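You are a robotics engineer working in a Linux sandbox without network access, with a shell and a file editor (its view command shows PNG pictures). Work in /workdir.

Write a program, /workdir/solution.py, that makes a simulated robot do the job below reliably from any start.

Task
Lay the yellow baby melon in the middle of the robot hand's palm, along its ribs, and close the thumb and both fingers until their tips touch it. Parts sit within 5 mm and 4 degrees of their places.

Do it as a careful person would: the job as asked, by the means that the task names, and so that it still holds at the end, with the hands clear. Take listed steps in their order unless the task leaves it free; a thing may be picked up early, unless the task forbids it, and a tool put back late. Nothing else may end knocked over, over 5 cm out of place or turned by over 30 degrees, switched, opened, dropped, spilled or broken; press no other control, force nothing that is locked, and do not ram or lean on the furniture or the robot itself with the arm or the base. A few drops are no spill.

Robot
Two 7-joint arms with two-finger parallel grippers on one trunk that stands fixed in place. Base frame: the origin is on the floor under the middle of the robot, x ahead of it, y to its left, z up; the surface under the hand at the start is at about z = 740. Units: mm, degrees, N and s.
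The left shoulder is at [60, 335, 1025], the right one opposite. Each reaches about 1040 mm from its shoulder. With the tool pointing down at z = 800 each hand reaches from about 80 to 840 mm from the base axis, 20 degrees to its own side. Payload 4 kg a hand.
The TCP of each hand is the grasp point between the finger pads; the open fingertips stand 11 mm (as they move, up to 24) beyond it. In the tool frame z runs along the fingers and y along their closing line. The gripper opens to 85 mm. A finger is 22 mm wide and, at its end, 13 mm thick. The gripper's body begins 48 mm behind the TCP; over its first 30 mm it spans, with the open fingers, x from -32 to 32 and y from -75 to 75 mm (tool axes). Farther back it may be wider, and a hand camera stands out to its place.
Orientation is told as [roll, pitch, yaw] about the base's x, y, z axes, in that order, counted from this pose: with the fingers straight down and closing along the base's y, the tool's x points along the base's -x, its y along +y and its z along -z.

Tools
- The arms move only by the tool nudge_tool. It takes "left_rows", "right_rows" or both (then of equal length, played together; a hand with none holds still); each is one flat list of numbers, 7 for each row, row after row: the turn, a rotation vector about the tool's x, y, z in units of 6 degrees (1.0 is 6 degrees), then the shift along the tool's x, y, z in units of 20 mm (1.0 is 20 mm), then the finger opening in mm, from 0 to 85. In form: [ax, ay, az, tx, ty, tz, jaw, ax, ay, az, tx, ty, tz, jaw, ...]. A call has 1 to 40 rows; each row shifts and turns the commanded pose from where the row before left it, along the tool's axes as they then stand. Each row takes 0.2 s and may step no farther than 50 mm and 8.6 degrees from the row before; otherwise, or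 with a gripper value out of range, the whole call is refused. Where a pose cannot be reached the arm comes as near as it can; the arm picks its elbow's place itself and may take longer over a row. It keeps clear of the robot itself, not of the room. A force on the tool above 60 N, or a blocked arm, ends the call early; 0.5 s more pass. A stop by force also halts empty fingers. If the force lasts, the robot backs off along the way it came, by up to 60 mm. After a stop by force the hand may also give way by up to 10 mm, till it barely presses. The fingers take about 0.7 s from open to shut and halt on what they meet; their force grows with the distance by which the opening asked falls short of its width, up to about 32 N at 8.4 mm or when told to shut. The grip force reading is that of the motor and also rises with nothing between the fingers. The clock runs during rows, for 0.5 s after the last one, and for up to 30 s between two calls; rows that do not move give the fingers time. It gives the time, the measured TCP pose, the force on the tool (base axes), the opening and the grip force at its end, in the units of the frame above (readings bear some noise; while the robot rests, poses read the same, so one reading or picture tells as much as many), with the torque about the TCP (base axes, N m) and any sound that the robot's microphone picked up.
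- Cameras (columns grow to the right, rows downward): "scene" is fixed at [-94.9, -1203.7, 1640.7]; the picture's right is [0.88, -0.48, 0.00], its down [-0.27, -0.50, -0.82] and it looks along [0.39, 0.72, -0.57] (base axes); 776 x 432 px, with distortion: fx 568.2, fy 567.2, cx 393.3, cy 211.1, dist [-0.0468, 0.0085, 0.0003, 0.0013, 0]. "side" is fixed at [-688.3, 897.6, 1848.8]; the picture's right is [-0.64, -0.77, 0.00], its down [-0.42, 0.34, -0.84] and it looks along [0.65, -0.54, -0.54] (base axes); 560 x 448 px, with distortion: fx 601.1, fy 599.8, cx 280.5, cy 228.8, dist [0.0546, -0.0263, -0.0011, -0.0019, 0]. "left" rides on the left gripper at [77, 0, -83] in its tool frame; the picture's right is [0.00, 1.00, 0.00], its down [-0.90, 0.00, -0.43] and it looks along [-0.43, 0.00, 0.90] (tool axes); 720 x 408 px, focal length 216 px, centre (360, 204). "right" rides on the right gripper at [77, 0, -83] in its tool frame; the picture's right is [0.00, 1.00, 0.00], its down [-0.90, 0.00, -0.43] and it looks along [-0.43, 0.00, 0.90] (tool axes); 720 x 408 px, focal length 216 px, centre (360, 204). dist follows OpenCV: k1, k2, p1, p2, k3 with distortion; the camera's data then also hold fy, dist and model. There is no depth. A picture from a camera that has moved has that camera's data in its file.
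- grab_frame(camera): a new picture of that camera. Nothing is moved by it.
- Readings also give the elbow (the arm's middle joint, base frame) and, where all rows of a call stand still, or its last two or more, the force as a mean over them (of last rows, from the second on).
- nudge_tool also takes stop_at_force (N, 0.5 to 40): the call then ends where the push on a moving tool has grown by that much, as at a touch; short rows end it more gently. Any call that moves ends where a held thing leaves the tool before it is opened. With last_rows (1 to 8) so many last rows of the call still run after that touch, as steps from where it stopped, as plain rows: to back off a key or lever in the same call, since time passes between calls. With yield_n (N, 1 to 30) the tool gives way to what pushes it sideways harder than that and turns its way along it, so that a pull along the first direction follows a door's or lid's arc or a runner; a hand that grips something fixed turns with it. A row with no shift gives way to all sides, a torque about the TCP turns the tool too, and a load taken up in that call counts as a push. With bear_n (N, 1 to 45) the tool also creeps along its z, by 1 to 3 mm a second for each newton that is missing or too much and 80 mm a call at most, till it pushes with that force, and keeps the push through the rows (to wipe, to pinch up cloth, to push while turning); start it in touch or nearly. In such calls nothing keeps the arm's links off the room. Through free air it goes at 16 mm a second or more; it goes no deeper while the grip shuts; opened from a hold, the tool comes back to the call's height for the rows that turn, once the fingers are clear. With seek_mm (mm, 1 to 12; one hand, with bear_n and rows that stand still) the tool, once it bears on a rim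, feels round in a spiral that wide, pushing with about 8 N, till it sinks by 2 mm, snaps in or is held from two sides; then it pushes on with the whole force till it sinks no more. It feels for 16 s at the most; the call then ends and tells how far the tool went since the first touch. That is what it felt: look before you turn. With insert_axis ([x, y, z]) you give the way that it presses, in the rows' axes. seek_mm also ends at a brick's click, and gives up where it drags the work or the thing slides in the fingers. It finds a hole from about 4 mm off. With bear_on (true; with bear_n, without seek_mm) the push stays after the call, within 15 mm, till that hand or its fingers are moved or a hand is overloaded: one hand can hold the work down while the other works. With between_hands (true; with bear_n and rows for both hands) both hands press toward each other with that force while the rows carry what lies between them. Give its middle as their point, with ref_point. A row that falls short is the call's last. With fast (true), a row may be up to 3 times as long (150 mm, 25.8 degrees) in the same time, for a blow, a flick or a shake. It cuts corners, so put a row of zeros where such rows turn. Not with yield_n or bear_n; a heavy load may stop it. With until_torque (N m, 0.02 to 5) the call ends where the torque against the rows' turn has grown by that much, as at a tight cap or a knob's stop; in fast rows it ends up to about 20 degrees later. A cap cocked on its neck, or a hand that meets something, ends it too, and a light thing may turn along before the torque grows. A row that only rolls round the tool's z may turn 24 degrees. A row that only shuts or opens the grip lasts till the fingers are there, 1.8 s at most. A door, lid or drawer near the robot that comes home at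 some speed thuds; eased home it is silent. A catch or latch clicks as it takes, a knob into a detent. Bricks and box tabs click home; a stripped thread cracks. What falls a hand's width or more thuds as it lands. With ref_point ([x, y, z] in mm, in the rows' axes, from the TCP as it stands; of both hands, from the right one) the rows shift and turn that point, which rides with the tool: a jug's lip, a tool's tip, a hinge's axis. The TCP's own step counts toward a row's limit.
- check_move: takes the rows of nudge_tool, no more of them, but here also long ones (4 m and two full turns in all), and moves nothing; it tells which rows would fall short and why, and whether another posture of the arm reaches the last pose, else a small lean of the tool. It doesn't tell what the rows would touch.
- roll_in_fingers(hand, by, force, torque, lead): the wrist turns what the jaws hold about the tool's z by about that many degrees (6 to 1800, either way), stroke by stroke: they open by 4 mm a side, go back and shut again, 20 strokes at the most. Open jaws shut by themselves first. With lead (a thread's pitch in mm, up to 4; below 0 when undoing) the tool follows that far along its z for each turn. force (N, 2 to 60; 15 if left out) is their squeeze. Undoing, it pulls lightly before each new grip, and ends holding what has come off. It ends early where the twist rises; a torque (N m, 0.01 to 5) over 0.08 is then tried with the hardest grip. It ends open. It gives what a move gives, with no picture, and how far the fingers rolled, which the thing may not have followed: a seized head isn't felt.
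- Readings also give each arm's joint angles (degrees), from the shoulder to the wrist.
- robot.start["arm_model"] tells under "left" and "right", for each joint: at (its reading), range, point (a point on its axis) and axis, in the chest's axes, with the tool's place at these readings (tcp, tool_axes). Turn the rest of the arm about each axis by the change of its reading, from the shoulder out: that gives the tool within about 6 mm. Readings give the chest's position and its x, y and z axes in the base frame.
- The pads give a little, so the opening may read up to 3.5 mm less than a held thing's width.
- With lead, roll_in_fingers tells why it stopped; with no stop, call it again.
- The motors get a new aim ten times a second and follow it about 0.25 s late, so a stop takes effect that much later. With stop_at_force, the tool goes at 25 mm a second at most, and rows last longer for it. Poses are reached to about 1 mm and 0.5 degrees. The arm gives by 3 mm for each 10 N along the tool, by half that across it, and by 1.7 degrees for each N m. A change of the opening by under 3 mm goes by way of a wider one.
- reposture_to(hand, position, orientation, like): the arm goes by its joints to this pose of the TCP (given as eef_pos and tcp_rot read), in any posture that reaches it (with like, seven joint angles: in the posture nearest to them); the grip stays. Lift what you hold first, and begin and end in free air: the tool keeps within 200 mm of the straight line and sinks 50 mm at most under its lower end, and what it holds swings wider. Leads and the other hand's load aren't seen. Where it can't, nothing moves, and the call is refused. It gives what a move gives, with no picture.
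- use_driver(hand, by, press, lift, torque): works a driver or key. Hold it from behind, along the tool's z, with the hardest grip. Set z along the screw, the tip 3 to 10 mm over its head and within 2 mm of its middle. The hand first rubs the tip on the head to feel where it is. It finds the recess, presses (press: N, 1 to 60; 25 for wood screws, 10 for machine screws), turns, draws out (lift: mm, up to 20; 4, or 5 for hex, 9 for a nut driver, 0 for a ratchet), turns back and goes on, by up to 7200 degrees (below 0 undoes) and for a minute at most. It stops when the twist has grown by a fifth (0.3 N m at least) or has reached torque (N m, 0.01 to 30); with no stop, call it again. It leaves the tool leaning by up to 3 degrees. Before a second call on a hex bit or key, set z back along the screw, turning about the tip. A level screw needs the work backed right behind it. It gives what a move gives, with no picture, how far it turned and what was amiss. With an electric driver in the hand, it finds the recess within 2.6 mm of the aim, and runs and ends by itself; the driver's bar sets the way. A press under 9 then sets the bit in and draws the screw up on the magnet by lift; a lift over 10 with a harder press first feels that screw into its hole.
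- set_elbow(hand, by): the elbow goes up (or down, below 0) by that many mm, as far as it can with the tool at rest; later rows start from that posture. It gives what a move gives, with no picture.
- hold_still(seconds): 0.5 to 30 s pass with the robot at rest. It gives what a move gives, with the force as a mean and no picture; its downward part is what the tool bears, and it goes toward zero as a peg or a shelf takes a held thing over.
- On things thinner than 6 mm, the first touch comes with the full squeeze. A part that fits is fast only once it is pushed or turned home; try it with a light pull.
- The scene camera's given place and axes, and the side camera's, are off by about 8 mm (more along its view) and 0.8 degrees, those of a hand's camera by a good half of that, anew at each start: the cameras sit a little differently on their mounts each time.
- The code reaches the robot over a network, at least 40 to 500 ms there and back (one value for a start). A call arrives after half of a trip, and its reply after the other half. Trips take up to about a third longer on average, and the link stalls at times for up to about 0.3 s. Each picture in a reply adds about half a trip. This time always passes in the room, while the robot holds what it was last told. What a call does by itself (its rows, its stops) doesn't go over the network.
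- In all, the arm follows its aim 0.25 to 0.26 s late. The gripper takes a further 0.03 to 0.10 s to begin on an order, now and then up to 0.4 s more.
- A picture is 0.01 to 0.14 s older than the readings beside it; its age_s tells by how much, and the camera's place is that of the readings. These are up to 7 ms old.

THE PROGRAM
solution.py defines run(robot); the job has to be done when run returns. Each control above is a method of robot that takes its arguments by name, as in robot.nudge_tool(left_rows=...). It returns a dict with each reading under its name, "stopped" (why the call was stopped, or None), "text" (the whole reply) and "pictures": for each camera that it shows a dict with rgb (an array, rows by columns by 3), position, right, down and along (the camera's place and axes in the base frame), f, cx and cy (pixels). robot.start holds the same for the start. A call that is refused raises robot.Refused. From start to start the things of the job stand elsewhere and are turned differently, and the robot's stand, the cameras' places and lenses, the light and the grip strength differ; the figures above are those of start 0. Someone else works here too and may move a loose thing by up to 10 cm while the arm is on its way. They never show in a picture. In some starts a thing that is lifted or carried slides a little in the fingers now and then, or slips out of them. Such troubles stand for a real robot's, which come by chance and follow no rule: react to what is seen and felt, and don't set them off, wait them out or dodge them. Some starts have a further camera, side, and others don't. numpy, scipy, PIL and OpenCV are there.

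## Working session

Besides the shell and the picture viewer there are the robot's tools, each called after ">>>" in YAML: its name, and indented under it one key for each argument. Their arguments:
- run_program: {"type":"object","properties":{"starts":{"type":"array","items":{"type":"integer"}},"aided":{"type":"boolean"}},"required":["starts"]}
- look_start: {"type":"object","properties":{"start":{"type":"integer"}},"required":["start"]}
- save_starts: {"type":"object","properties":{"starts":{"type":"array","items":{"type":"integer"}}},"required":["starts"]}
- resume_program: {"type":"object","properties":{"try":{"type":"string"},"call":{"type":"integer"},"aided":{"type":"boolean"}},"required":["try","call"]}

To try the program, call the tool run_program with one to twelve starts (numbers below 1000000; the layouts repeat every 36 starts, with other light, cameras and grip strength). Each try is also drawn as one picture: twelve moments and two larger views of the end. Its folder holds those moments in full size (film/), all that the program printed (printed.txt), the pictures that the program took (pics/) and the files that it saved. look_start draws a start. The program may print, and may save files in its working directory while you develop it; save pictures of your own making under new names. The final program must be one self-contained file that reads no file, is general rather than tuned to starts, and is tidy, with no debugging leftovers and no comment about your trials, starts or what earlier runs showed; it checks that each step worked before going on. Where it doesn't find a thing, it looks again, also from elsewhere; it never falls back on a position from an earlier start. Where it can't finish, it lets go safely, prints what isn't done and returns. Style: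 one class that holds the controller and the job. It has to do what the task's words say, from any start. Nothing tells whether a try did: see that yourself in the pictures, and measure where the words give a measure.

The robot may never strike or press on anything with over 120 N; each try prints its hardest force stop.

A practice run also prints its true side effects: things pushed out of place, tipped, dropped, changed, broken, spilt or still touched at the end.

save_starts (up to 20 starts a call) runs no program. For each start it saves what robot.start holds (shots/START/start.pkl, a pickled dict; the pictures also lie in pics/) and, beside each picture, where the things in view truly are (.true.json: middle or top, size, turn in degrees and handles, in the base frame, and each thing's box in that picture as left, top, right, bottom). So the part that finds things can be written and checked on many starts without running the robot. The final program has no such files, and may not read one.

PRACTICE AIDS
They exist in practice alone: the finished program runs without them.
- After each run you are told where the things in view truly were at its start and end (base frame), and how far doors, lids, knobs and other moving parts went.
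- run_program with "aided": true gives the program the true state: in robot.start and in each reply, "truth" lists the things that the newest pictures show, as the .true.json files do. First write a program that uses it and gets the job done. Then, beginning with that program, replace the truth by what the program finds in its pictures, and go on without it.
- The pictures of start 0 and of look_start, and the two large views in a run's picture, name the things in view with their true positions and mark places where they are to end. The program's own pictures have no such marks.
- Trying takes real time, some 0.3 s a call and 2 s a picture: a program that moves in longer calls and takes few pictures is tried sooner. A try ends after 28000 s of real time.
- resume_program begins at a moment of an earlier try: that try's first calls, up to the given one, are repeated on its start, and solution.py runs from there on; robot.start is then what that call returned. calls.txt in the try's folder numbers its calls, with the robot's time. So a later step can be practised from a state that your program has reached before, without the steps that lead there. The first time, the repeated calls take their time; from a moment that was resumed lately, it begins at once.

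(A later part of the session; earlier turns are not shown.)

```bash
cd /workdir; cat dev.py; sed -n 120,400p runs/010_start0/log.txt; cat tab.py; python tab.py
```

```text
import pickle, traceback
def run(robot):
    np.set_printoptions(suppress=True, precision=1, linewidth=200)
    log = open("log.txt", "w")
    def say(*a): print(*a, file=log, flush=True)
    T = {}
    def note(r):
        t = r.get("truth")
        if isinstance(t, dict): t = t["things"]
        for x in t or []: T[x["name"]] = x
    def tr():
        m = T.get("baby melon")
        return (m["centre"], m["yaw"], m["tilt"], [T.get("robot " + n, {}).get("now") for n in DIGITS]) if m else ""
    class Spy:
        Refused = robot.Refused
        start = robot.start
        n = 0; pics = 0
        def __getattr__(self, name):
            f = getattr(robot, name)
            def call(**k):
                Spy.n += 1
                try: r = f(**k)
                except robot.Refused as e:
                    say("     REFUSED", name, e); raise
                note(r)
                if name == "check_move": say("     check", r["text"][:150])
                elif name == "grab_frame":
                    Spy.pics += 1
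                    pic = dict(r["pictures"][k["camera"]]); pic.update(truth=r.get("truth"), cam=k["camera"], before={a: b for a, b in job.state.items() if a not in ("pictures", "truth")})
                    pickle.dump(pic, open("p%02d.pkl" % Spy.pics, "wb")); say("     pic", Spy.pics, tr())
                else:
                    h = k.get("hand") or ("left" if "left_rows" in k else "right" if "right_rows" in k else "")
                    if h: say("    ", Spy.n, "t", r["time"], h[0], len(k.get(h + "_rows", [])) // 7, r[h + "_eef_pos"], r[h + "_tcp_rot"], "F", r[h + "_contact_force"], "o", r[h + "_opening"], "j", [round(a) for a in r[h + "_joint angles"]], "e", round(r[h + "_elbow"][2]), (r["stopped"] or "")[:60], r.get("sound") or "", tr())
                    else: say("     hold", r["left_contact_force"], r["right_contact_force"])
                return r
            return call
    note(robot.start)
    job = MelonJob(Spy())
    def wrap(name, show):
        f = getattr(job, name)
        def g(*a, **k):
            if show is None: say(name, *a)
            r = f(*a, **k)
            if show: say(name, "->", show(r))
            return r
        setattr(job, name, g)
    def mel(m): return None if m is None else (m[0], round(float(np.degrees(np.arctan2(m[1][1], m[1][0]))), 1), round(float(np.degrees(np.arcsin(m[1][2]))), 1))
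    for n in ("pick", "lay", "close_digit", "withdraw", "survey"): wrap(n, None)
    wrap("fit_rig", lambda r: (r[0], r[1], round(r[2], 2)))
    wrap("fit_melon", mel); wrap("still_there", str); wrap("pick", str); wrap("lay", str)
    wrap("measure_melon", lambda r: (r, mel(job.melon), job.melon and job.to_local(job.rig, job.melon[0]), [float(a) for a in job.angles.values()]))
    wrap("gap", lambda r: round(float(r), 1))
    try: job.run()
    except Exception:
        traceback.print_exc(); say(traceback.format_exc())
    print("t", job.state["time"], "calls", Spy.n, "pics", Spy.pics)
     hold [0.7, -0.1, -0.4] [0.9, -3.1, 5.7]
     103 t 218.3 r 7 [351.7, -177.5, 936.9] [0.1, 0.0, -179.7] F [-0.2, 0.8, 1.0] o 0.0 j [29, 11, 2, 117, 0, 53, -27] e 1435   ([371.0, -120.0, 851.0], 0.0, 1, [81.0, 80.8, -0.0])
close_digit back finger
     check every row is in reach
     105 t 221.2 r 8 [387.5, -297.3, 885.4] [-40.4, -0.2, -179.5] F [0.1, -0.3, 0.0] o 0.0 j [-37, 31, -13, 119, -36, 56, 52] e 1384   ([371.0, -120.0, 851.0], 0.0, 1, [81.0, 80.8, -0.0])
     106 t 222.2 r 1 [387.1, -295.4, 882.9] [-39.6, -0.1, -179.9] F [-0.2, -0.4, 0.1] o 0.0 j [-36, 30, -13, 120, -36, 55, 52] e 1389   ([371.0, -120.0, 851.0], 0.0, 1, [81.0, 80.8, -0.0])
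     107 t 230.9 r 40 [387.0, -218.4, 900.2] [-4.3, 0.2, -179.8] F [0.6, -0.8, 1.7] o 0.0 j [13, 16, -3, 119, -5, 44, -12] e 1431   ([371.0, -120.0, 851.0], 0.0, 1, [81.0, 80.8, 35.2])
     108 t 234.3 r 13 [386.7, -174.7, 911.7] [-0.4, 0.4, -179.8] F [0.7, -0.6, 3.0] o 0.0 j [23, 17, -3, 114, 1, 48, -26] e 1425   ([371.0, -120.0, 851.0], 0.0, 1, [81.0, 80.8, 69.0])
     109 t 236.0 r 5 [386.6, -173.9, 911.8] [-0.4, 0.3, -179.9] F [0.3, 0.2, 2.8] o 0.0 j [23, 17, -3, 114, 1, 49, -26] e 1428   ([371.0, -120.0, 851.0], 0.0, 1, [81.0, 80.8, 69.7])
     110 t 237.8 r 5 [386.8, -172.5, 911.0] [-0.4, 0.3, -179.9] F [0.3, -0.9, 1.6] o 0.0 j [23, 17, -3, 114, 1, 48, -26] e 1425   ([371.0, -120.0, 851.0], 0.0, 1, [81.0, 80.8, 71.4])
     111 t 239.5 r 5 [386.7, -171.7, 910.8] [-0.3, 0.3, -179.9] F [-0.9, -0.8, 1.1] o 0.0 j [23, 17, -3, 114, 1, 49, -26] e 1426   ([371.0, -120.0, 851.0], 0.0, 1, [81.0, 80.8, 72.4])
     112 t 241.2 r 5 [386.7, -170.2, 910.4] [-0.4, 0.3, -179.9] F [0.4, 0.0, 1.7] o 0.0 j [23, 17, -3, 114, 1, 48, -27] e 1426   ([371.0, -120.0, 851.0], 0.0, 1, [81.0, 80.8, 73.4])
     113 t 243.0 r 5 [386.4, -168.8, 910.2] [-0.3, 0.3, -179.9] F [2.2, -0.1, 1.4] o 0.0 j [24, 17, -3, 114, 1, 48, -27] e 1425   ([371.0, -120.0, 851.0], 0.0, 1, [81.0, 80.8, 74.5])
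     114 t 244.9 r 5 [386.1, -167.6, 909.8] [-0.4, 0.3, -179.9] F [0.9, -0.7, 2.3] o 0.0 j [24, 18, -3, 114, 1, 48, -27] e 1429   ([371.0, -120.0, 851.0], 0.0, 1, [81.0, 80.8, 75.7])
     115 t 246.7 r 5 [386.4, -166.5, 909.7] [-0.3, 0.3, -179.9] F [-1.1, -0.2, 0.5] o 0.0 j [24, 18, -3, 114, 1, 48, -27] e 1425   ([371.0, -120.0, 851.0], 0.0, 1, [81.0, 80.8, 76.8])
     116 t 248.4 r 5 [386.6, -165.0, 909.4] [-0.3, 0.3, -179.9] F [0.6, -1.1, 2.3] o 0.0 j [24, 18, -3, 114, 1, 48, -28] e 1426   ([371.0, -120.0, 851.0], 0.0, 1, [81.0, 80.8, 77.8])
     117 t 250.1 r 5 [386.4, -163.8, 909.5] [-0.3, 0.3, -179.9] F [-0.7, -0.9, 0.6] o 0.0 j [24, 18, -3, 113, 1, 48, -28] e 1423   ([371.0, -120.0, 851.0], 0.0, 1, [81.0, 80.8, 78.8])
     118 t 251.9 r 5 [386.8, -163.1, 909.0] [-0.3, 0.2, -179.9] F [-0.6, 0.5, 2.1] o 0.0 j [24, 18, -3, 113, 1, 48, -28] e 1422   ([371.0, -120.0, 851.0], 0.0, 1, [81.0, 80.8, 79.5])
     119 t 253.6 r 5 [386.4, -162.0, 908.9] [-0.3, 0.3, -179.9] F [0.7, -0.9, -0.2] o 0.0 j [24, 18, -3, 113, 1, 48, -28] e 1426   ([371.0, -120.0, 851.0], 0.0, 1, [81.0, 80.8, 80.4])
     120 t 255.4 r 5 [386.5, -161.2, 908.6] [-0.2, 0.3, -179.9] F [0.5, -2.8, 1.7] o 0.0 j [25, 18, -3, 113, 1, 48, -28] e 1425   ([371.0, -120.0, 851.0], 0.0, 1, [80.9, 80.8, 80.7])
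     hold [0.3, 0.3, -0.5] [1.4, -2.3, 1.2]
     122 t 258.7 r 5 [386.4, -160.4, 908.7] [-0.1, 0.3, -180.0] F [1.2, -3.4, 2.4] o 0.0 j [25, 18, -3, 113, 1, 48, -29] e 1426   ([370.0, -120.0, 851.0], 0.0, 2, [80.6, 80.8, 81.2])
     hold [0.1, 0.9, 0.3] [0.0, -4.4, 1.7]
     124 t 262.4 r 7 [387.4, -177.8, 939.3] [-0.1, -0.4, -179.3] F [-0.5, 0.4, 0.6] o 0.0 j [22, 15, -3, 111, 1, 55, -25] e 1434   ([370.0, -120.0, 851.0], 1.0, 2, [80.5, 80.8, 81.3])
     check every row is in reach
     126 t 265.8 r 12 [335.9, -475.0, 1099.1] [-0.1, 0.4, 153.3] F [-0.4, 0.7, -0.6] o 0.0 j [-6, -1, 21, 98, 0, 83, 1] e 1444   ([370.0, -120.0, 851.0], 1.0, 2, [80.5, 80.8, 81.3])
     127 t 268.2 l 4 [340.7, 476.0, 1099.6] [0.1, -0.1, -153.7] F [0.8, 0.6, 0.4] o 85.3 j [-2, 0, 26, 97, 0, 83, 2] e 1450   ([370.0, -120.0, 851.0], 1.0, 2, [80.5, 80.8, 81.3])
     check every row is in reach
     129 t 274.4 l 26 [329.5, -116.3, 994.2] [-11.0, -11.1, 40.2] F [1.0, 0.6, 0.8] o 85.3 j [52, 28, -24, 84, 28, 66, 58] e 1399   ([370.0, -120.0, 851.0], 1.0, 2, [80.5, 80.8, 81.3])
     pic 15 ([370.0, -120.0, 851.0], 1.0, 2, [80.5, 80.8, 81.3])
     check every row is in reach
     132 t 278.6 l 14 [334.9, -70.7, 988.5] [-0.3, 24.3, 123.9] F [0.8, -0.5, -0.3] o 85.3 j [46, 13, -11, 109, 5, 34, -4] e 1434   ([370.0, -120.0, 851.0], 1.0, 2, [80.5, 80.8, 81.3])
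     pic 16 ([370.0, -120.0, 851.0], 1.0, 2, [80.5, 80.8, 81.3])
     check every row is in reach
     135 t 282.9 l 14 [380.4, -82.2, 995.5] [11.0, -11.2, -151.8] F [0.0, -0.1, 0.7] o 85.3 j [46, 26, 3, 85, -17, 64, -65] e 1403   ([370.0, -120.0, 851.0], 1.0, 2, [80.5, 80.8, 81.3])
     pic 17 ([370.0, -120.0, 851.0], 1.0, 2, [80.5, 80.8, 81.3])
fit_melon -> (array([ 369.8, -120.8,  849.4]), -0.2, -4.2)
measure_melon -> (True, (array([ 369.8, -120.8,  849.4]), -0.2, -4.2), array([  0.7,   0.5, 109.3]), [81.0, 82.0, 82.5])
gap -> -0.3
gap -> -0.4
gap -> 0.3
withdraw
     check every row is in reach
     138 t 288.8 l 19 [340.7, 476.0, 1095.6] [0.3, -0.1, -153.7] F [0.0, 0.2, 0.6] o 85.3 j [4, 0, 32, 98, 0, 83, 2] e 1445   ([370.0, -120.0, 851.0], 1.0, 2, [80.5, 80.8, 81.3])
import json,glob,pickle
for s in range(36):
    th={}
    for f in glob.glob(f'shots/{s}/pics/*.true.json'):
        for t in json.load(open(f))['things']: th[t['name']]=t
    d=pickle.load(open(f'shots/{s}/start.pkl','rb'))
    m=th.get('baby melon',{}); t=th.get('robot thumb',{}); f=th.get('robot front finger',{}); b=th.get('robot back finger',{}); r=th.get('melon rest',{}); l=th.get('leaflet',{})
    print(s,'M',m.get('centre'),m.get('size'),m.get('yaw'),m.get('tilt'),'T',t.get('pivot'),t.get('axis'),t.get('now'),'F',f.get('pivot'),f.get('now'),'B',b.get('pivot'),b.get('now'),'R',r.get('centre'),r.get('yaw'),'L',l.get('centre'),l.get('yaw'), [k for k in th if k not in('baby melon','robot thumb','robot front finger','robot back finger','melon rest','leaflet')],list(d['pictures']))
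    print('    ',d['left_eef_pos'],d['left_tcp_rot'],d['right_eef_pos'],d['right_tcp_rot'],d['chest position'])
0 M [455.0, 258.0, 767.0] [79.0, 54.0, 54.0] -44.0 1 T [370.0, -74.0, 816.0] [1.0, 0.0, 0.0] -0.0 F [352.0, -166.0, 816.0] -0.0 B [387.0, -166.0, 816.0] -0.0 R [340.0, 130.0, 744.0] -90.0 L None None [] ['scene', 'right', 'left', 'side']
     [409.0, 209.6, 1103.2] [0.0, 0.0, 0.0] [444.3, -118.0, 1096.4] [0.0, 0.0, -0.1] [-0.1, 0.0, 1024.8]
1 M [485.0, 103.0, 767.0] [79.0, 54.0, 54.0] -32.0 1 T [370.0, -24.0, 816.0] [1.0, 0.0, 0.0] -0.0 F [352.0, -116.0, 816.0] -0.0 B [387.0, -116.0, 816.0] -0.0 R [340.0, 180.0, 744.0] -90.0 L [723.0, -355.0, 873.0] -89.0 [] ['scene', 'right', 'left', 'side']
     [425.2, 175.7, 1112.7] [0.0, 0.0, 0.0] [507.6, -193.9, 1035.3] [0.0, 0.0, 0.0] [0.2, 0.0, 1024.9]
2 M [251.0, 56.0, 767.0] [79.0, 54.0, 54.0] -112.0 1 T [370.0, -74.0, 816.0] [1.0, 0.0, 0.0] -0.0 F [352.0, -166.0, 816.0] -0.0 B [387.0, -166.0, 816.0] -0.0 R [340.0, 130.0, 744.0] -90.0 L [701.0, -376.0, 873.0] -100.0 [] ['scene', 'right', 'left', 'side']
     [436.5, 144.6, 1066.2] [0.0, 0.0, 0.0] [459.8, -289.8, 1061.3] [0.0, 0.0, -0.1] [-0.0, -0.1, 1024.7]
3 M [439.0, 185.0, 767.0] [79.0, 54.0, 54.0] 69.0 1 T [370.0, -74.0, 816.0] [1.0, 0.0, 0.0] -0.0 F [352.0, -166.0, 816.0] -0.0 B [387.0, -166.0, 816.0] -0.0 R [340.0, 130.0, 744.0] -90.0 L [650.0, -273.0, 873.0] -70.0 [] ['scene', 'right', 'left', 'side']
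     [419.1, 189.3, 1082.3] [-0.1, -0.1, 0.0] [440.8, -131.6, 1113.5] [0.0, 0.0, -0.1] [0.0, 0.1, 1025.0]
4 M [246.0, 12.0, 767.0] [79.0, 54.0, 54.0] 83.0 1 T [370.0, -124.0, 816.0] [1.0, 0.0, 0.0] -0.0 F [352.0, -216.0, 816.0] -0.0 B [387.0, -216.0, 816.0] -0.0 R [340.0, 80.0, 744.0] -90.0 L [681.0, -428.0, 873.0] -103.0 [] ['scene', 'right', 'left', 'side']
     [374.9, 31.3, 1045.4] [0.0, 0.0, -0.1] [420.7, -344.6, 1123.8] [0.0, -0.1, -0.1] [0.1, 0.0, 1024.8]
5 M [274.0, 30.0, 767.0] [79.0, 54.0, 54.0] -131.0 36 T [370.0, -124.0, 816.0] [1.0, 0.0, 0.0] -0.0 F [352.0, -216.0, 816.0] -0.0 B [387.0, -216.0, 816.0] -0.0 R [340.0, 80.0, 744.0] -90.0 L [712.0, -428.0, 873.0] -107.0 [] ['scene', 'right', 'left', 'side']
     [450.0, 94.3, 1077.5] [0.0, 0.0, 0.0] [422.5, -342.4, 1098.7] [0.0, -0.1, -0.1] [0.2, -0.1, 1024.8]
6 M [390.0, -74.0, 767.0] [79.0, 54.0, 54.0] 74.0 1 T [470.0, -174.0, 816.0] [1.0, 0.0, 0.0] -0.0 F [452.0, -266.0, 816.0] -0.0 B [487.0, -266.0, 816.0] -0.0 R [440.0, 30.0, 744.0] -90.0 L [726.0, -384.0, 873.0] -75.0 [] ['scene', 'right', 'left', 'side']
     [376.1, -6.9, 1020.5] [0.0, 0.0, 0.0] [453.6, -452.9, 1087.1] [0.0, -0.1, 0.0] [0.1, -0.0, 1024.7]
7 M [251.0, 206.0, 767.0] [79.0, 54.0, 54.0] 78.0 1 T [370.0, -24.0, 816.0] [1.0, 0.0, 0.0] -0.0 F [352.0, -116.0, 816.0] -0.0 B [387.0, -116.0, 816.0] -0.0 R [340.0, 180.0, 744.0] -90.0 L [647.0, -315.0, 873.0] -88.0 [] ['scene', 'right', 'left', 'side']
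     [455.8, 295.8, 1057.8] [0.0, 0.0, 0.0] [443.1, -122.7, 1049.5] [0.0, 0.0, 0.0] [-0.2, 0.1, 1024.7]
8 M [369.0, -43.0, 767.0] [79.0, 54.0, 54.0] 118.0 1 T [470.0, -174.0, 816.0] [1.0, 0.0, 0.0] -0.0 F [452.0, -266.0, 816.0] -0.0 B [487.0, -266.0, 816.0] -0.0 R [440.0, 30.0, 744.0] -90.0 L [788.0, -522.0, 873.0] -90.0 [] ['scene', 'right', 'left', 'side']
     [542.4, 30.8, 1096.0] [-0.1, 0.1, 0.1] [441.7, -458.0, 1079.4] [0.0, -0.1, 0.0] [0.1, 0.1, 1024.7]
9 M [556.0, 148.0, 767.0] [79.0, 54.0, 54.0] 44.0 1 T [470.0, -24.0, 816.0] [1.0, 0.0, 0.0] -0.0 F [452.0, -116.0, 816.0] -0.0 B [487.0, -116.0, 816.0] -0.0 R [440.0, 180.0, 744.0] -90.0 L None None [] ['scene', 'right', 'left', 'side']
     [401.4, 224.1, 1115.8] [0.0, 0.0, -0.1] [448.4, -103.0, 1049.1] [0.0, 0.0, 0.0] [-0.0, 0.1, 1024.7]
10 M [584.0, 88.0, 767.0] [79.0, 54.0, 54.0] -9.0 1 T [470.0, -24.0, 816.0] [1.0, 0.0, 0.0] -0.0 F [452.0, -116.0, 816.0] -0.0 B [487.0, -116.0, 816.0] -0.0 R [440.0, 180.0, 744.0] -90.0 L [776.0, -337.0, 873.0] -97.0 [] ['scene', 'right', 'left', 'side']
     [421.3, 184.2, 1068.4] [0.0, 0.0, 0.0] [484.5, -246.0, 1036.8] [0.0, 0.0, 0.0] [0.0, 0.0, 1024.9]
11 M [514.0, 126.0, 767.0] [79.0, 54.0, 54.0] 65.0 1 T [420.0, -24.0, 816.0] [1.0, 0.0, 0.0] -0.0 F [402.0, -116.0, 816.0] -0.0 B [437.0, -116.0, 816.0] -0.0 R [390.0, 180.0, 744.0] -90.0 L None None [] ['scene', 'right', 'left', 'side']
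     [425.7, 173.4, 1091.6] [0.0, 0.0, 0.0] [437.9, -140.5, 1086.9] [0.0, 0.0, -0.1] [-0.0, -0.1, 1024.8]
12 M [489.0, 31.0, 767.0] [79.0, 54.0, 54.0] -162.0 1 T [370.0, -74.0, 816.0] [1.0, 0.0, 0.0] -0.0 F [353.0, -166.0, 816.0] -0.0 B [388.0, -166.0, 816.0] -0.0 R [340.0, 130.0, 744.0] -90.0 L [598.0, -474.0, 873.0] -93.0 [] ['scene', 'right', 'left', 'side']
     [433.5, 153.6, 1114.0] [0.0, 0.0, 0.0] [417.9, -191.9, 1070.2] [0.1, -0.1, 0.0] [0.3, 0.2, 1024.7]
13 M [381.0, -76.0, 767.0] [79.0, 54.0, 54.0] -179.0 1 T [370.0, -174.0, 816.0] [1.0, 0.0, 0.0] -0.0 F [353.0, -266.0, 816.0] -0.0 B [388.0, -266.0, 816.0] -0.0 R [340.0, 30.0, 744.0] -90.0 L [636.0, -401.0, 873.0] -94.0 [] ['scene', 'right', 'left', 'side']
     [540.4, 54.9, 1118.6] [0.0, 0.0, 0.0] [427.1, -431.6, 1119.5] [0.0, 0.0, 0.0] [0.1, -0.1, 1024.9]
14 M [447.0, 114.0, 767.0] [79.0, 54.0, 54.0] 165.0 1 T [370.0, -74.0, 816.0] [1.0, 0.0, 0.0] -0.0 F [352.0, -166.0, 816.0] -0.0 B [387.0, -166.0, 816.0] -0.0 R [340.0, 130.0, 744.0] -90.0 L [740.0, -370.0, 873.0] -94.0 [] ['scene', 'right', 'left', 'side']
     [424.2, 177.5, 1099.0] [0.0, 0.0, 0.0] [493.7, -227.5, 1048.1] [0.0, -0.1, -0.1] [0.2, 0.1, 1024.9]
15 M [306.0, 176.0, 767.0] [79.0, 54.0, 54.0] -17.0 1 T [420.0, -74.0, 816.0] [1.0, 0.0, 0.0] -0.0 F [403.0, -166.0, 816.0] -0.0 B [438.0, -166.0, 816.0] -0.0 R [390.0, 130.0, 744.0] -90.0 L None None [] ['scene', 'right', 'left', 'side']
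     [459.8, 290.4, 1084.3] [0.0, -0.1, 0.1] [422.3, -182.1, 1111.4] [0.1, -0.1, 0.0] [-0.0, -0.1, 1024.8]
16 M [455.0, 34.0, 767.0] [79.0, 54.0, 54.0] -65.0 1 T [370.0, -124.0, 816.0] [1.0, 0.0, 0.0] -0.0 F [352.0, -216.0, 816.0] -0.0 B [387.0, -216.0, 816.0] -0.0 R [340.0, 80.0, 744.0] -90.0 L [603.0, -345.0, 873.0] -81.0 [] ['scene', 'right', 'left', 'side']
     [451.7, 85.3, 1060.2] [0.0, 0.0, 0.0] [456.5, -294.9, 1082.5] [0.0, -0.1, -0.1] [-0.0, 0.1, 1024.7]
17 M [487.0, 218.0, 767.0] [79.0, 54.0, 54.0] -29.0 69 T [420.0, -74.0, 816.0] [1.0, 0.0, 0.0] -0.0 F [402.0, -166.0, 816.0] -0.0 B [437.0, -166.0, 816.0] -0.0 R [361.0, 122.0, 744.0] -63.0 L [633.0, -382.0, 873.0] -97.0 [] ['scene', 'right', 'left', 'side']
     [425.6, 174.1, 1102.2] [0.0, 0.0, 0.0] [500.7, -211.9, 1054.4] [0.0, -0.1, -0.1] [-0.1, 0.1, 1024.8]
18 M [336.0, 135.0, 767.0] [79.0, 54.0, 54.0] -95.0 1 T [420.0, 26.0, 816.0] [1.0, 0.0, 0.0] -0.0 F [403.0, -66.0, 816.0] -0.0 B [438.0, -66.0, 816.0] -0.0 R [390.0, 230.0, 744.0] -90.0 L [749.0, -283.0, 873.0] -108.0 [] ['scene', 'right', 'left', 'side']
     [453.4, 299.6, 1101.7] [0.0, 0.0, 0.0] [440.3, -132.1, 1063.6] [0.0, 0.0, 0.0] [-0.0, -0.1, 1024.7]
19 M [332.0, 118.0, 767.0] [79.0, 54.0, 54.0] -2.0 1 T [370.0, 26.0, 816.0] [1.0, 0.0, 0.0] -0.0 F [352.0, -66.0, 816.0] -0.0 B [387.0, -66.0, 816.0] -0.0 R [340.0, 230.0, 744.0] -90.0 L [617.0, -357.0, 873.0] -93.0 [] ['scene', 'right', 'left', 'side']
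     [475.9, 262.4, 1016.9] [0.0, 0.0, 0.0] [518.2, -163.7, 1041.2] [0.0, 0.0, 0.0] [0.0, -0.0, 1025.0]
20 M [554.0, 270.0, 767.0] [79.0, 54.0, 54.0] 1.0 1 T [470.0, -24.0, 816.0] [1.0, 0.0, 0.0] -0.0 F [452.0, -116.0, 816.0] -0.0 B [487.0, -116.0, 816.0] -0.0 R [440.0, 180.0, 744.0] -90.0 L None None [] ['scene', 'right', 'left', 'side']
     [475.8, 262.4, 1057.2] [0.0, 0.0, 0.0] [446.1, -112.0, 1064.7] [0.0, 0.0, -0.1] [-0.0, 0.1, 1024.9]
21 M [274.0, 214.0, 767.0] [79.0, 54.0, 54.0] -122.0 1 T [370.0, -24.0, 816.0] [1.0, 0.0, 0.0] -0.0 F [352.0, -116.0, 816.0] -0.0 B [387.0, -116.0, 816.0] -0.0 R [340.0, 180.0, 744.0] -90.0 L [639.0, -389.0, 873.0] -96.0 [] ['scene', 'right', 'left', 'side']
     [423.7, 341.0, 1117.6] [0.0, -0.1, 0.0] [443.9, -119.0, 1090.4] [0.0, 0.0, 0.0] [-0.1, -0.0, 1025.0]
22 M [480.0, 174.0, 767.0] [79.0, 54.0, 54.0] 52.0 1 T [420.0, -124.0, 816.0] [1.0, 0.0, 0.0] -0.0 F [402.0, -216.0, 816.0] -0.0 B [437.0, -216.0, 816.0] -0.0 R [390.0, 80.0, 744.0] -90.0 L [639.0, -422.0, 873.0] -69.0 [] ['scene', 'right', 'left', 'side']
     [505.5, 199.4, 1044.3] [0.0, 0.0, 0.0] [494.4, -225.5, 1043.9] [0.0, -0.1, -0.1] [-0.0, 0.1, 1024.8]
23 M [408.0, 260.0, 767.0] [79.0, 54.0, 54.0] 140.0 1 T [420.0, -74.0, 816.0] [1.0, 0.0, 0.0] -0.0 F [402.0, -166.0, 816.0] -0.0 B [437.0, -166.0, 816.0] -0.0 R [390.0, 130.0, 744.0] -90.0 L None None [] ['scene', 'right', 'left', 'side']
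     [474.4, 265.4, 1037.7] [0.0, 0.0, 0.0] [451.6, -86.1, 1032.3] [0.0, 0.0, 0.0] [-0.0, 0.0, 1024.7]
24 M [468.0, 21.0, 766.0] [79.0, 54.0, 54.0] 84.0 136 T [370.0, -74.0, 816.0] [1.0, 0.0, 0.0] -0.0 F [352.0, -166.0, 816.0] -0.0 B [387.0, -166.0, 816.0] -0.0 R [316.0, 45.0, 744.0] -87.0 L [607.0, -377.0, 873.0] -83.0 [] ['scene', 'right', 'left', 'side']
     [433.5, 152.9, 1105.4] [0.0, 0.0, 0.0] [453.6, -299.5, 1103.8] [0.0, -0.1, -0.1] [-0.1, 0.1, 1024.9]
25 M [335.0, 67.0, 767.0] [79.0, 54.0, 54.0] -68.0 1 T [420.0, -74.0, 816.0] [1.0, 0.0, 0.0] -0.0 F [402.0, -166.0, 816.0] -0.0 B [437.0, -166.0, 816.0] -0.0 R [390.0, 130.0, 744.0] -90.0 L [715.0, -301.0, 873.0] -93.0 [] ['scene', 'right', 'left', 'side']
     [506.0, 197.6, 1049.2] [0.0, 0.0, 0.0] [501.1, -210.2, 1017.5] [0.0, 0.0, 0.0] [-0.1, -0.0, 1024.7]
26 M [330.0, 124.0, 767.0] [79.0, 54.0, 54.0] -14.0 7 T [420.0, -124.0, 816.0] [1.0, 0.0, 0.0] -0.0 F [402.0, -216.0, 816.0] -0.0 B [437.0, -216.0, 816.0] -0.0 R [390.0, 80.0, 744.0] -90.0 L [725.0, -326.0, 873.0] -84.0 [] ['scene', 'right', 'left', 'side']
     [434.1, 151.2, 1065.0] [0.0, 0.0, 0.0] [398.4, -229.6, 1120.5] [0.0, -0.1, 0.0] [0.0, 0.1, 1024.8]
27 M [259.0, 143.0, 767.0] [79.0, 54.0, 54.0] -97.0 1 T [370.0, -74.0, 816.0] [1.0, 0.0, 0.0] -0.0 F [352.0, -166.0, 816.0] -0.0 B [387.0, -166.0, 816.0] -0.0 R [340.0, 130.0, 744.0] -90.0 L None None [] ['scene', 'right', 'left', 'side']
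     [495.5, 223.1, 1056.8] [0.0, 0.0, -0.1] [437.2, -143.0, 1112.1] [0.0, 0.0, 0.0] [0.1, -0.1, 1024.8]
28 M [300.0, 162.0, 767.0] [79.0, 54.0, 54.0] -97.0 1 T [420.0, -124.0, 816.0] [1.0, 0.0, 0.0] -0.0 F [403.0, -216.0, 816.0] -0.0 B [438.0, -216.0, 816.0] -0.0 R [390.0, 80.0, 744.0] -90.0 L [623.0, -364.0, 873.0] -79.0 [] ['scene', 'right', 'left', 'side']
     [430.7, 160.9, 1098.7] [0.0, 0.0, 0.0] [418.7, -190.4, 1085.5] [0.1, -0.1, 0.0] [-0.0, -0.0, 1024.6]
29 M [566.0, 19.0, 767.0] [79.0, 54.0, 54.0] -27.0 1 T [470.0, -124.0, 816.0] [1.0, 0.0, 0.0] -0.0 F [452.0, -216.0, 816.0] -0.0 B [487.0, -216.0, 816.0] -0.0 R [440.0, 80.0, 744.0] -90.0 L [724.0, -320.0, 873.0] -110.0 [] ['scene', 'right', 'left', 'side']
     [436.0, 146.3, 1086.4] [0.0, 0.0, 0.0] [437.6, -321.9, 1116.7] [0.0, 0.0, -0.1] [-0.0, 0.0, 1024.7]
30 M [356.0, 114.0, 767.0] [79.0, 54.0, 54.0] -110.0 1 T [420.0, 26.0, 816.0] [1.0, 0.0, 0.0] -0.0 F [402.0, -66.0, 816.0] -0.0 B [437.0, -66.0, 816.0] -0.0 R [390.0, 230.0, 744.0] -90.0 L [703.0, -161.0, 873.0] -72.0 [] ['scene', 'right', 'left', 'side']
     [410.4, 207.5, 1101.3] [0.0, 0.0, 0.0] [526.8, -133.1, 1018.7] [0.0, 0.0, 0.0] [0.1, 0.1, 1024.8]
31 M [486.0, 306.0, 767.0] [79.0, 54.0, 54.0] 66.0 1 T [420.0, 26.0, 816.0] [1.0, 0.0, 0.0] -0.0 F [403.0, -66.0, 816.0] -0.0 B [438.0, -66.0, 816.0] -0.0 R [390.0, 230.0, 744.0] -90.0 L None None [] ['scene', 'right', 'left', 'side']
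     [442.2, 444.7, 1086.9] [0.0, 0.0, 0.0] [376.0, -11.7, 1122.4] [0.0, 0.0, 0.0] [0.0, 0.0, 1024.9]
32 M [427.0, 160.0, 766.0] [79.0, 54.0, 54.0] 148.0 136 T [420.0, -24.0, 816.0] [1.0, 0.0, 0.0] -0.0 F [402.0, -116.0, 816.0] -0.0 B [437.0, -116.0, 816.0] -0.0 R [325.0, 82.0, 744.0] -88.0 L [626.0, -223.0, 873.0] -96.0 [] ['scene', 'right', 'left', 'side']
     [434.2, 151.2, 1068.2] [0.0, 0.0, 0.0] [414.1, -199.6, 1083.6] [0.0, 0.0, 0.0] [0.1, -0.1, 1024.7]
33 M [501.0, 95.0, 767.0] [79.0, 54.0, 54.0] -56.0 1 T [370.0, -124.0, 816.0] [1.0, 0.0, 0.0] -0.0 F [352.0, -216.0, 816.0] -0.0 B [387.0, -216.0, 816.0] -0.0 R [340.0, 80.0, 744.0] -90.0 L [620.0, -469.0, 873.0] -103.0 [] ['scene', 'right', 'left', 'side']
     [507.0, 195.9, 1033.2] [0.0, 0.0, 0.0] [472.2, -268.6, 1036.0] [0.0, 0.0, 0.0] [0.0, 0.1, 1024.7]
34 M [629.0, 39.0, 767.0] [79.0, 54.0, 54.0] -128.0 1 T [470.0, -74.0, 816.0] [1.0, 0.0, 0.0] -0.0 F [452.0, -166.0, 816.0] -0.0 B [487.0, -166.0, 816.0] -0.0 R [440.0, 130.0, 744.0] -90.0 L [726.0, -297.0, 873.0] -72.0 [] ['scene', 'right', 'left', 'side']
     [431.3, 159.3, 1123.6] [0.0, 0.0, 0.0] [426.5, -172.0, 1117.8] [0.1, -0.1, -0.1] [-0.0, 0.0, 1024.8]
35 M [672.0, 35.0, 766.0] [79.0, 54.0, 54.0] 49.0 159 T [470.0, -74.0, 816.0] [1.0, 0.0, 0.0] -0.0 F [452.0, -166.0, 816.0] -0.0 B [487.0, -166.0, 816.0] -0.0 R [567.0, 82.0, 744.0] -78.0 L None None [] ['scene', 'right', 'left', 'side']
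     [435.1, 148.1, 1123.6] [0.0, 0.0, 0.0] [431.6, -158.9, 1100.8] [0.1, -0.1, -0.1] [0.1, -0.1, 1024.8]
```

```bash
cd /workdir; sed -n 292,530p main.py
```

```text
        return view

    def look(self, hand):
        return self.view(hand, self.robot.grab_frame(camera=hand)["pictures"][hand])

    def camera(self, view, mount=None):
        """Place and axes of the camera, corrected by how it sits on its mount."""
        if mount is None:
            mount = self.mounts.get(view["name"], np.zeros(6))
        return view["origin"] + view["axes"] @ mount[3:], view["axes"] @ self.turn(mount[:3])

    def project(self, view, points, mount=None):
        origin, axes = self.camera(view, mount)
        seen = (points - origin) @ axes
        return view["f"] * seen[..., :2] / np.maximum(seen[..., 2:], 1e-3) + view["middle"]

    @staticmethod
    def inside(view, pixels):
        return ((pixels > 1) & (pixels < [view["rgb"].shape[1] - 2, view["last row"]])).all(-1)

    @staticmethod
    def sample(image, pixels):
        return map_coordinates(image, [pixels[..., 1], pixels[..., 0]], order=1, mode="nearest")

    def look_around(self, hand, target):
        """Pictures of the target from above and from two sides."""
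        self.make_room(hand)
        self.set_jaw(hand, WIDE)
        bearing = self.bearing(hand, target)
        views = []
        for side in (-1, 0, 1) if self.wrist_twist(hand, self.pose(hand)) < 0 else (1, 0, -1):
            heading = bearing + 180 + 85 * side
            ways = []
            for back, distance in product((0.2, 0.45, 0.75), (150, 190, 250)):
                up = UP - back * self.direction(bearing) + (-0.22 if side else 0.25) * self.direction(heading)
                ways.append([(target + distance * up / norm(up), self.attitude(heading, up))])
            if self.travel(hand, ways):
                views.append(self.look(hand))
        return views

    def survey(self):
        """Yield pictures of the table, strip by strip."""
        for y, x in product((100, 350, -150, -400), (400, 550)):
            spot = np.array([x, y, TABLE + 330.0])
            hand = self.nearer_hand(spot)
            self.make_room(hand)
            self.set_jaw(hand, WIDE)
            if self.travel(hand, [[(spot, self.attitude(heading))] for heading in (90, 270)]):
                yield self.look(hand)

    def search(self, views, bright, dark, xs, ys, yaws):
        """Score and place on the table at which a pattern of bright and dark points fits best."""
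        pattern = np.array(bright + dark, float)
        weights = np.r_[np.full(len(bright), 0.5 / len(bright)), np.full(len(dark), -0.5 / len(dark))]
        grid = np.array(list(product(xs, ys, [TABLE])))
        images = [cv2.GaussianBlur(np.clip(np.log((view["rgb"][..., 2] + 5) / (view["table"][2] + 5)) / 0.35 - 1.2,
                                           -1, 1), (0, 0), 2) for view in views]
        scores = np.zeros((len(yaws), len(grid)))
        for (k, yaw), (view, image) in product(enumerate(yaws), zip(views, images)):
            pixels = self.project(view, grid[:, None] + pattern @ self.turn(yaw * UP).T)
            seen = self.inside(view, pixels)
            pixels = np.rint(pixels * seen[..., None]).astype(int)
            scores[k] += (image[pixels[..., 1], pixels[..., 0]] * seen) @ weights
        k, cell = np.unravel_index(scores.argmax(), scores.shape)
        return scores.max(), np.r_[grid[cell], yaws[k]]

    # The leaflet and the rig

    def find_leaflet(self):
        """Note where the leaflet stands, so that the arms keep clear of it."""
        bright = [(x, -96 + z / 2, z) for x in (-195, -100, 0, 100, 195) for z in (15, 15, 125, 240)]
        dark = [(x, y, 0) for x in (-190, -95, 0, 95, 190) for y in (-115, -150)]
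        dark += [(x, -96 + z / 2, z) for x in (-232, 232) for z in (0, 20, 40)]
        score, place = self.search(self.first_views, bright, dark, np.arange(300, 1000, 15), np.arange(-750, 750, 15),
                                   np.arange(-180, 1, 6))
        self.leaflet = place if score > 0.8 else None

    def rig_pattern(self):
        bright = [(x, y, PAD[2]) for x in (-32, 0, 32) for y in (-19, 0, 19)]
        bright += [(x, y, PLATE[2]) for x in (-50, 50) for y in (-64, 64)]
        dark = [(x, y, 0) for x in (-78, 78) for y in (-60, 0, 60)] + [(x, y, 0) for x in (-50, 50) for y in (-95, 95)]
        dark += [(-23, 105, 110), (23, 105, 110), (-41, -105, 110), (41, -105, 110)]
        for x, side in DIGITS.values():
            bright += [(x, side * 71, 86)] + [(x, side * 105, 112)] * 2
            dark += [(x, side * 48, 86), (x, side * 90, 93), (x, side * 130, 110)]
        return bright, dark

    def rig_edges(self, view, rig, mount, slack):
        """Points on the outlines of pad and plate, with the pixels and normals of their edges in the picture."""
        outline = []
        for (x, y, z), side, k in product((PAD, PLATE), (-1, 1), np.linspace(-0.88, 0.88, 16)):
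            outline += [(side * x, k * y, z, side, 0, 0), (k * x, side * y, z, 0, side, 0)]
        points, outward = np.hsplit(np.array(outline), 2)
        rays = self.to_local(rig, self.camera(view, mount)[0]) - points
        rays /= norm(rays, axis=1, keepdims=True)
        unhidden = self.rig_distance(points[:, None] + rays[:, None] * np.arange(10, 160, 5.0)[:, None]).min(1) > 2
        pixels, along, beyond = (self.project(view, self.to_world(rig, points + offset), mount)
                                 for offset in (0, np.cross(outward, UP), outward))
        normals = (along - pixels)[:, ::-1] * [1, -1]
        normals *= (np.sign(np.sum(normals * (beyond - pixels), axis=1)) / norm(normals, axis=1))[:, None]
        seen = unhidden & self.inside(view, pixels)
        points, pixels, normals = points[seen], pixels[seen], normals[seen]

        offsets = np.arange(-26, 26.01, 0.125)
        grey = cv2.GaussianBlur(view["rgb"].min(2), (0, 0), 0.7)
        profiles = self.sample(grey, pixels[:, None] + offsets[:, None] * normals[:, None])
        falls, offsets = profiles[:, :-16] - profiles[:, 16:], offsets[8:-8]
        contrast = falls / (profiles[:, :-16] + 10)
        each = np.arange(len(points))
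        shifts = np.array(list(product(range(-slack, slack + 1), repeat=2))) @ normals.T
        shift = shifts[np.maximum(contrast, 0)[each, np.searchsorted(offsets, shifts)].sum(1).argmax()]
        away = abs(offsets - shift[:, None])
        best = np.where(away < 3, falls, -np.inf).argmax(1)
        found = (contrast[each, best] > 0.18) & (away[each, best] < 2.8)
        return points[found], (pixels + offsets[best, None] * normals)[found], normals[found], len(points)

    def fit_rig(self, views, rig):
        """Rig and camera mount that agree with the edges, and the share of the outline that they explain."""
        values = np.r_[rig, np.zeros(8)]
        for slack, scale in ((14, 1.5), (6, 0.7), (0, 0.4), (0, 0.4)):
            edges = [self.rig_edges(view, values[:4], values[4:10], slack) for view in views]

            def misses(x):
                return np.concatenate([
                    np.sum((self.project(view, self.to_world(x[:4], points), x[4:10]) - pixels) * normals, axis=1)
                    + np.where(points[:, 2] > PLATE[2], x[10], x[11])
                    for view, (points, pixels, normals, _) in zip(views, edges)])

            def residuals(x):
                miss = misses(x) / scale
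                expected = np.r_[x[4:7] / 0.4, x[7:10] / 5, (x[2] - TABLE) / 2.5, x[10:] / 0.6]
                return np.r_[0.3 * miss / (1 + miss ** 2) ** 0.25, expected]

            values = least_squares(residuals, values).x
        return values[:4], values[4:10], (abs(misses(values)) < 0.8).sum() / max(1, sum(edge[3] for edge in edges))

    def measure_rig(self, hand):
        """Measure the rig from close by, and with it how this hand's camera sits."""
        views = self.look_around(hand, self.to_world(self.rig, [0, 0, PAD[2]]))
        if len(views) < 2:
            return False
        x, y, _, yaw = self.rig
        near = np.arange(-18, 19, 3)
        _, rig = self.search(views, *self.rig_pattern(), x + near, y + near, yaw + np.arange(-12, 13))
        rig, mount, share = self.fit_rig(views, rig)
        if share > 0.6:
            self.rig, self.mounts[hand] = rig, mount
        return share > 0.6

    def find_rig(self):
        spots = [spot for view in self.first_views for spot in self.sightings(view)]
        melon = [min(spots, key=lambda spot: spot[0])[1]] if spots else []
        first = [view for view in self.first_views if view["name"] in HANDS]
        for views in chain([first], ([view] for view in self.survey())):
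            score, rig = self.search(views, *self.rig_pattern(), np.arange(200, 760, 10), np.arange(-500, 510, 10),
                                     np.arange(-180, 180, 10))
            if score > 0.45:
                self.rig = rig
                self.hand = self.nearer_hand(rig[:3], *melon)
                if self.measure_rig(self.hand):
                    return
        raise RuntimeError("the robot hand was not found")

    def digit_angle(self, views, name):
        """The angle at which the digit's round tip stands out best in the pictures."""
        angles = np.arange(0, 96.1, 0.5)
        _, knuckles, tips = np.moveaxis([self.digit(name, angle) for angle in angles], 1, 0)
        knuckles, tips = self.to_world(self.rig, knuckles), self.to_world(self.rig, tips)
        arc = np.radians(np.arange(-80, 81, 10))[:, None, None]
        scores = np.zeros(len(angles))
        for view in views:
            rays = tips - self.camera(view)[0]
            across = np.cross(rays, tips - knuckles)
            ahead = np.cross(across, rays)
            rim = (np.cos(arc) * ahead / norm(ahead, axis=1, keepdims=True)
                   + np.sin(arc) * across / norm(across, axis=1, keepdims=True))
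            blue = np.log(cv2.GaussianBlur(view["rgb"][..., 2], (0, 0), 0.8) + 20)
            within, beyond = (self.sample(blue, self.project(view, tips + rim * (TIP_RADIUS + d))) for d in (-2, 2))
            scores += np.clip(within - beyond, -0.2, 0.7).mean(0)
        angle = angles[scores.argmax()]
        return angle if angle > 20 else 0.0

    # The melon

    @staticmethod
    def yellow_blobs(view):
        """How yellow each pixel is, and the labels, boxes and middles of the clearly yellow patches."""
        red, green, blue = np.moveaxis(cv2.GaussianBlur(view["rgb"], (0, 0), 0.6), -1, 0)
        yellow = np.maximum(red - blue * float((view["table"][0] + 1) / (view["table"][2] + 1)), 0)
        mask = (yellow > 0.5 * red + 8) & (green > 0.45 * red) & (red > 1.3 * view["table"][0])
        mask = cv2.morphologyEx(mask.astype(np.uint8), cv2.MORPH_OPEN, np.ones((3, 3)))
        return (yellow, *cv2.connectedComponentsWithStats(mask)[1:])

    def sightings(self, view):
        """Yellow patches of the melon's size on the table, as (bright share of their surround, place)."""
        _, labels, boxes, middles = self.yellow_blobs(view)
        origin, axes = self.camera(view)
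        spots = []
        for label in range(1, len(boxes)):
            ray = np.r_[(middles[label] - view["middle"]) / view["f"], 1]
            distance = view["f"] * np.sqrt(3400 * norm(ray) ** 3 / boxes[label, 4])
            ray = axes @ ray / norm(ray)
            to_table = (TABLE + MELON_RADIUS - origin[2]) / min(ray[2], -0.1)
            spot = origin + ray * min(distance, to_table)
            on_rig = self.rig is not None and self.rig_distance(self.to_local(self.rig, spot)) < 50
            if not on_rig:
                spot = origin + ray * to_table
            within_reach = spot[0] > 150 and min(norm(spot - self.shoulder(hand)) for hand in HANDS) < 900
            behind_leaflet = self.leaflet_distance(np.linspace(origin, spot, 60)).min() < -12
            if 0.75 < distance / norm(spot - origin) < 1.9 and within_reach and not behind_leaflet:
                patch = (labels == label).astype(np.uint8)
                surround = cv2.dilate(patch, np.ones((15, 15))) > cv2.dilate(patch, np.ones((7, 7)))
                spots.append(((view["rgb"][surround][:, 0] > 1.7 * view["table"][0]).mean(), spot))
        return spots

    def tangent_planes(self, view, spot):
        """Planes (normal, offset) through the camera that graze the yellow outline around the spot."""
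        yellow, labels, boxes, middles = self.yellow_blobs(view)
        origin, axes = self.camera(view)
        size = view["f"] * 50 / norm(spot - origin)
        near = (norm(middles - self.project(view, spot), axis=1) < size) & (boxes[:, 4] > 0.02 * size ** 2)
        mask = (near[labels] & (labels > 0)).astype(np.uint8)
        if not mask.any():
            return np.zeros((0, 4))
        level = cv2.dilate(yellow * mask, np.ones((5, 5)))
        share = np.where(level > 0, yellow / np.maximum(level, 1), 0).astype(np.float32)
        rows, columns = np.nonzero(cv2.resize(share, None, fx=3, fy=3) > 0.5)
        pixels = (np.c_[columns, rows] - 1) / 3 - view["middle"]
        outward = np.array([self.direction(angle)[:2] for angle in range(0, 360, 10)])
        normals = np.c_[outward, -(pixels @ outward.T).max(0) / view["f"]] @ axes.T
        normals /= norm(normals, axis=1, keepdims=True)
        return np.c_[normals, normals @ origin]

    @staticmethod
    def melon_reach(normals, axis):
        """How far the melon reaches from its middle in these directions."""
        along = np.minimum(abs(normals @ axis), 1)
        return ((MELON_HALF * along) ** MELON_POWER
                + (MELON_RADIUS * np.sqrt(1 - along ** 2)) ** MELON_POWER) ** (1 / MELON_POWER)
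```

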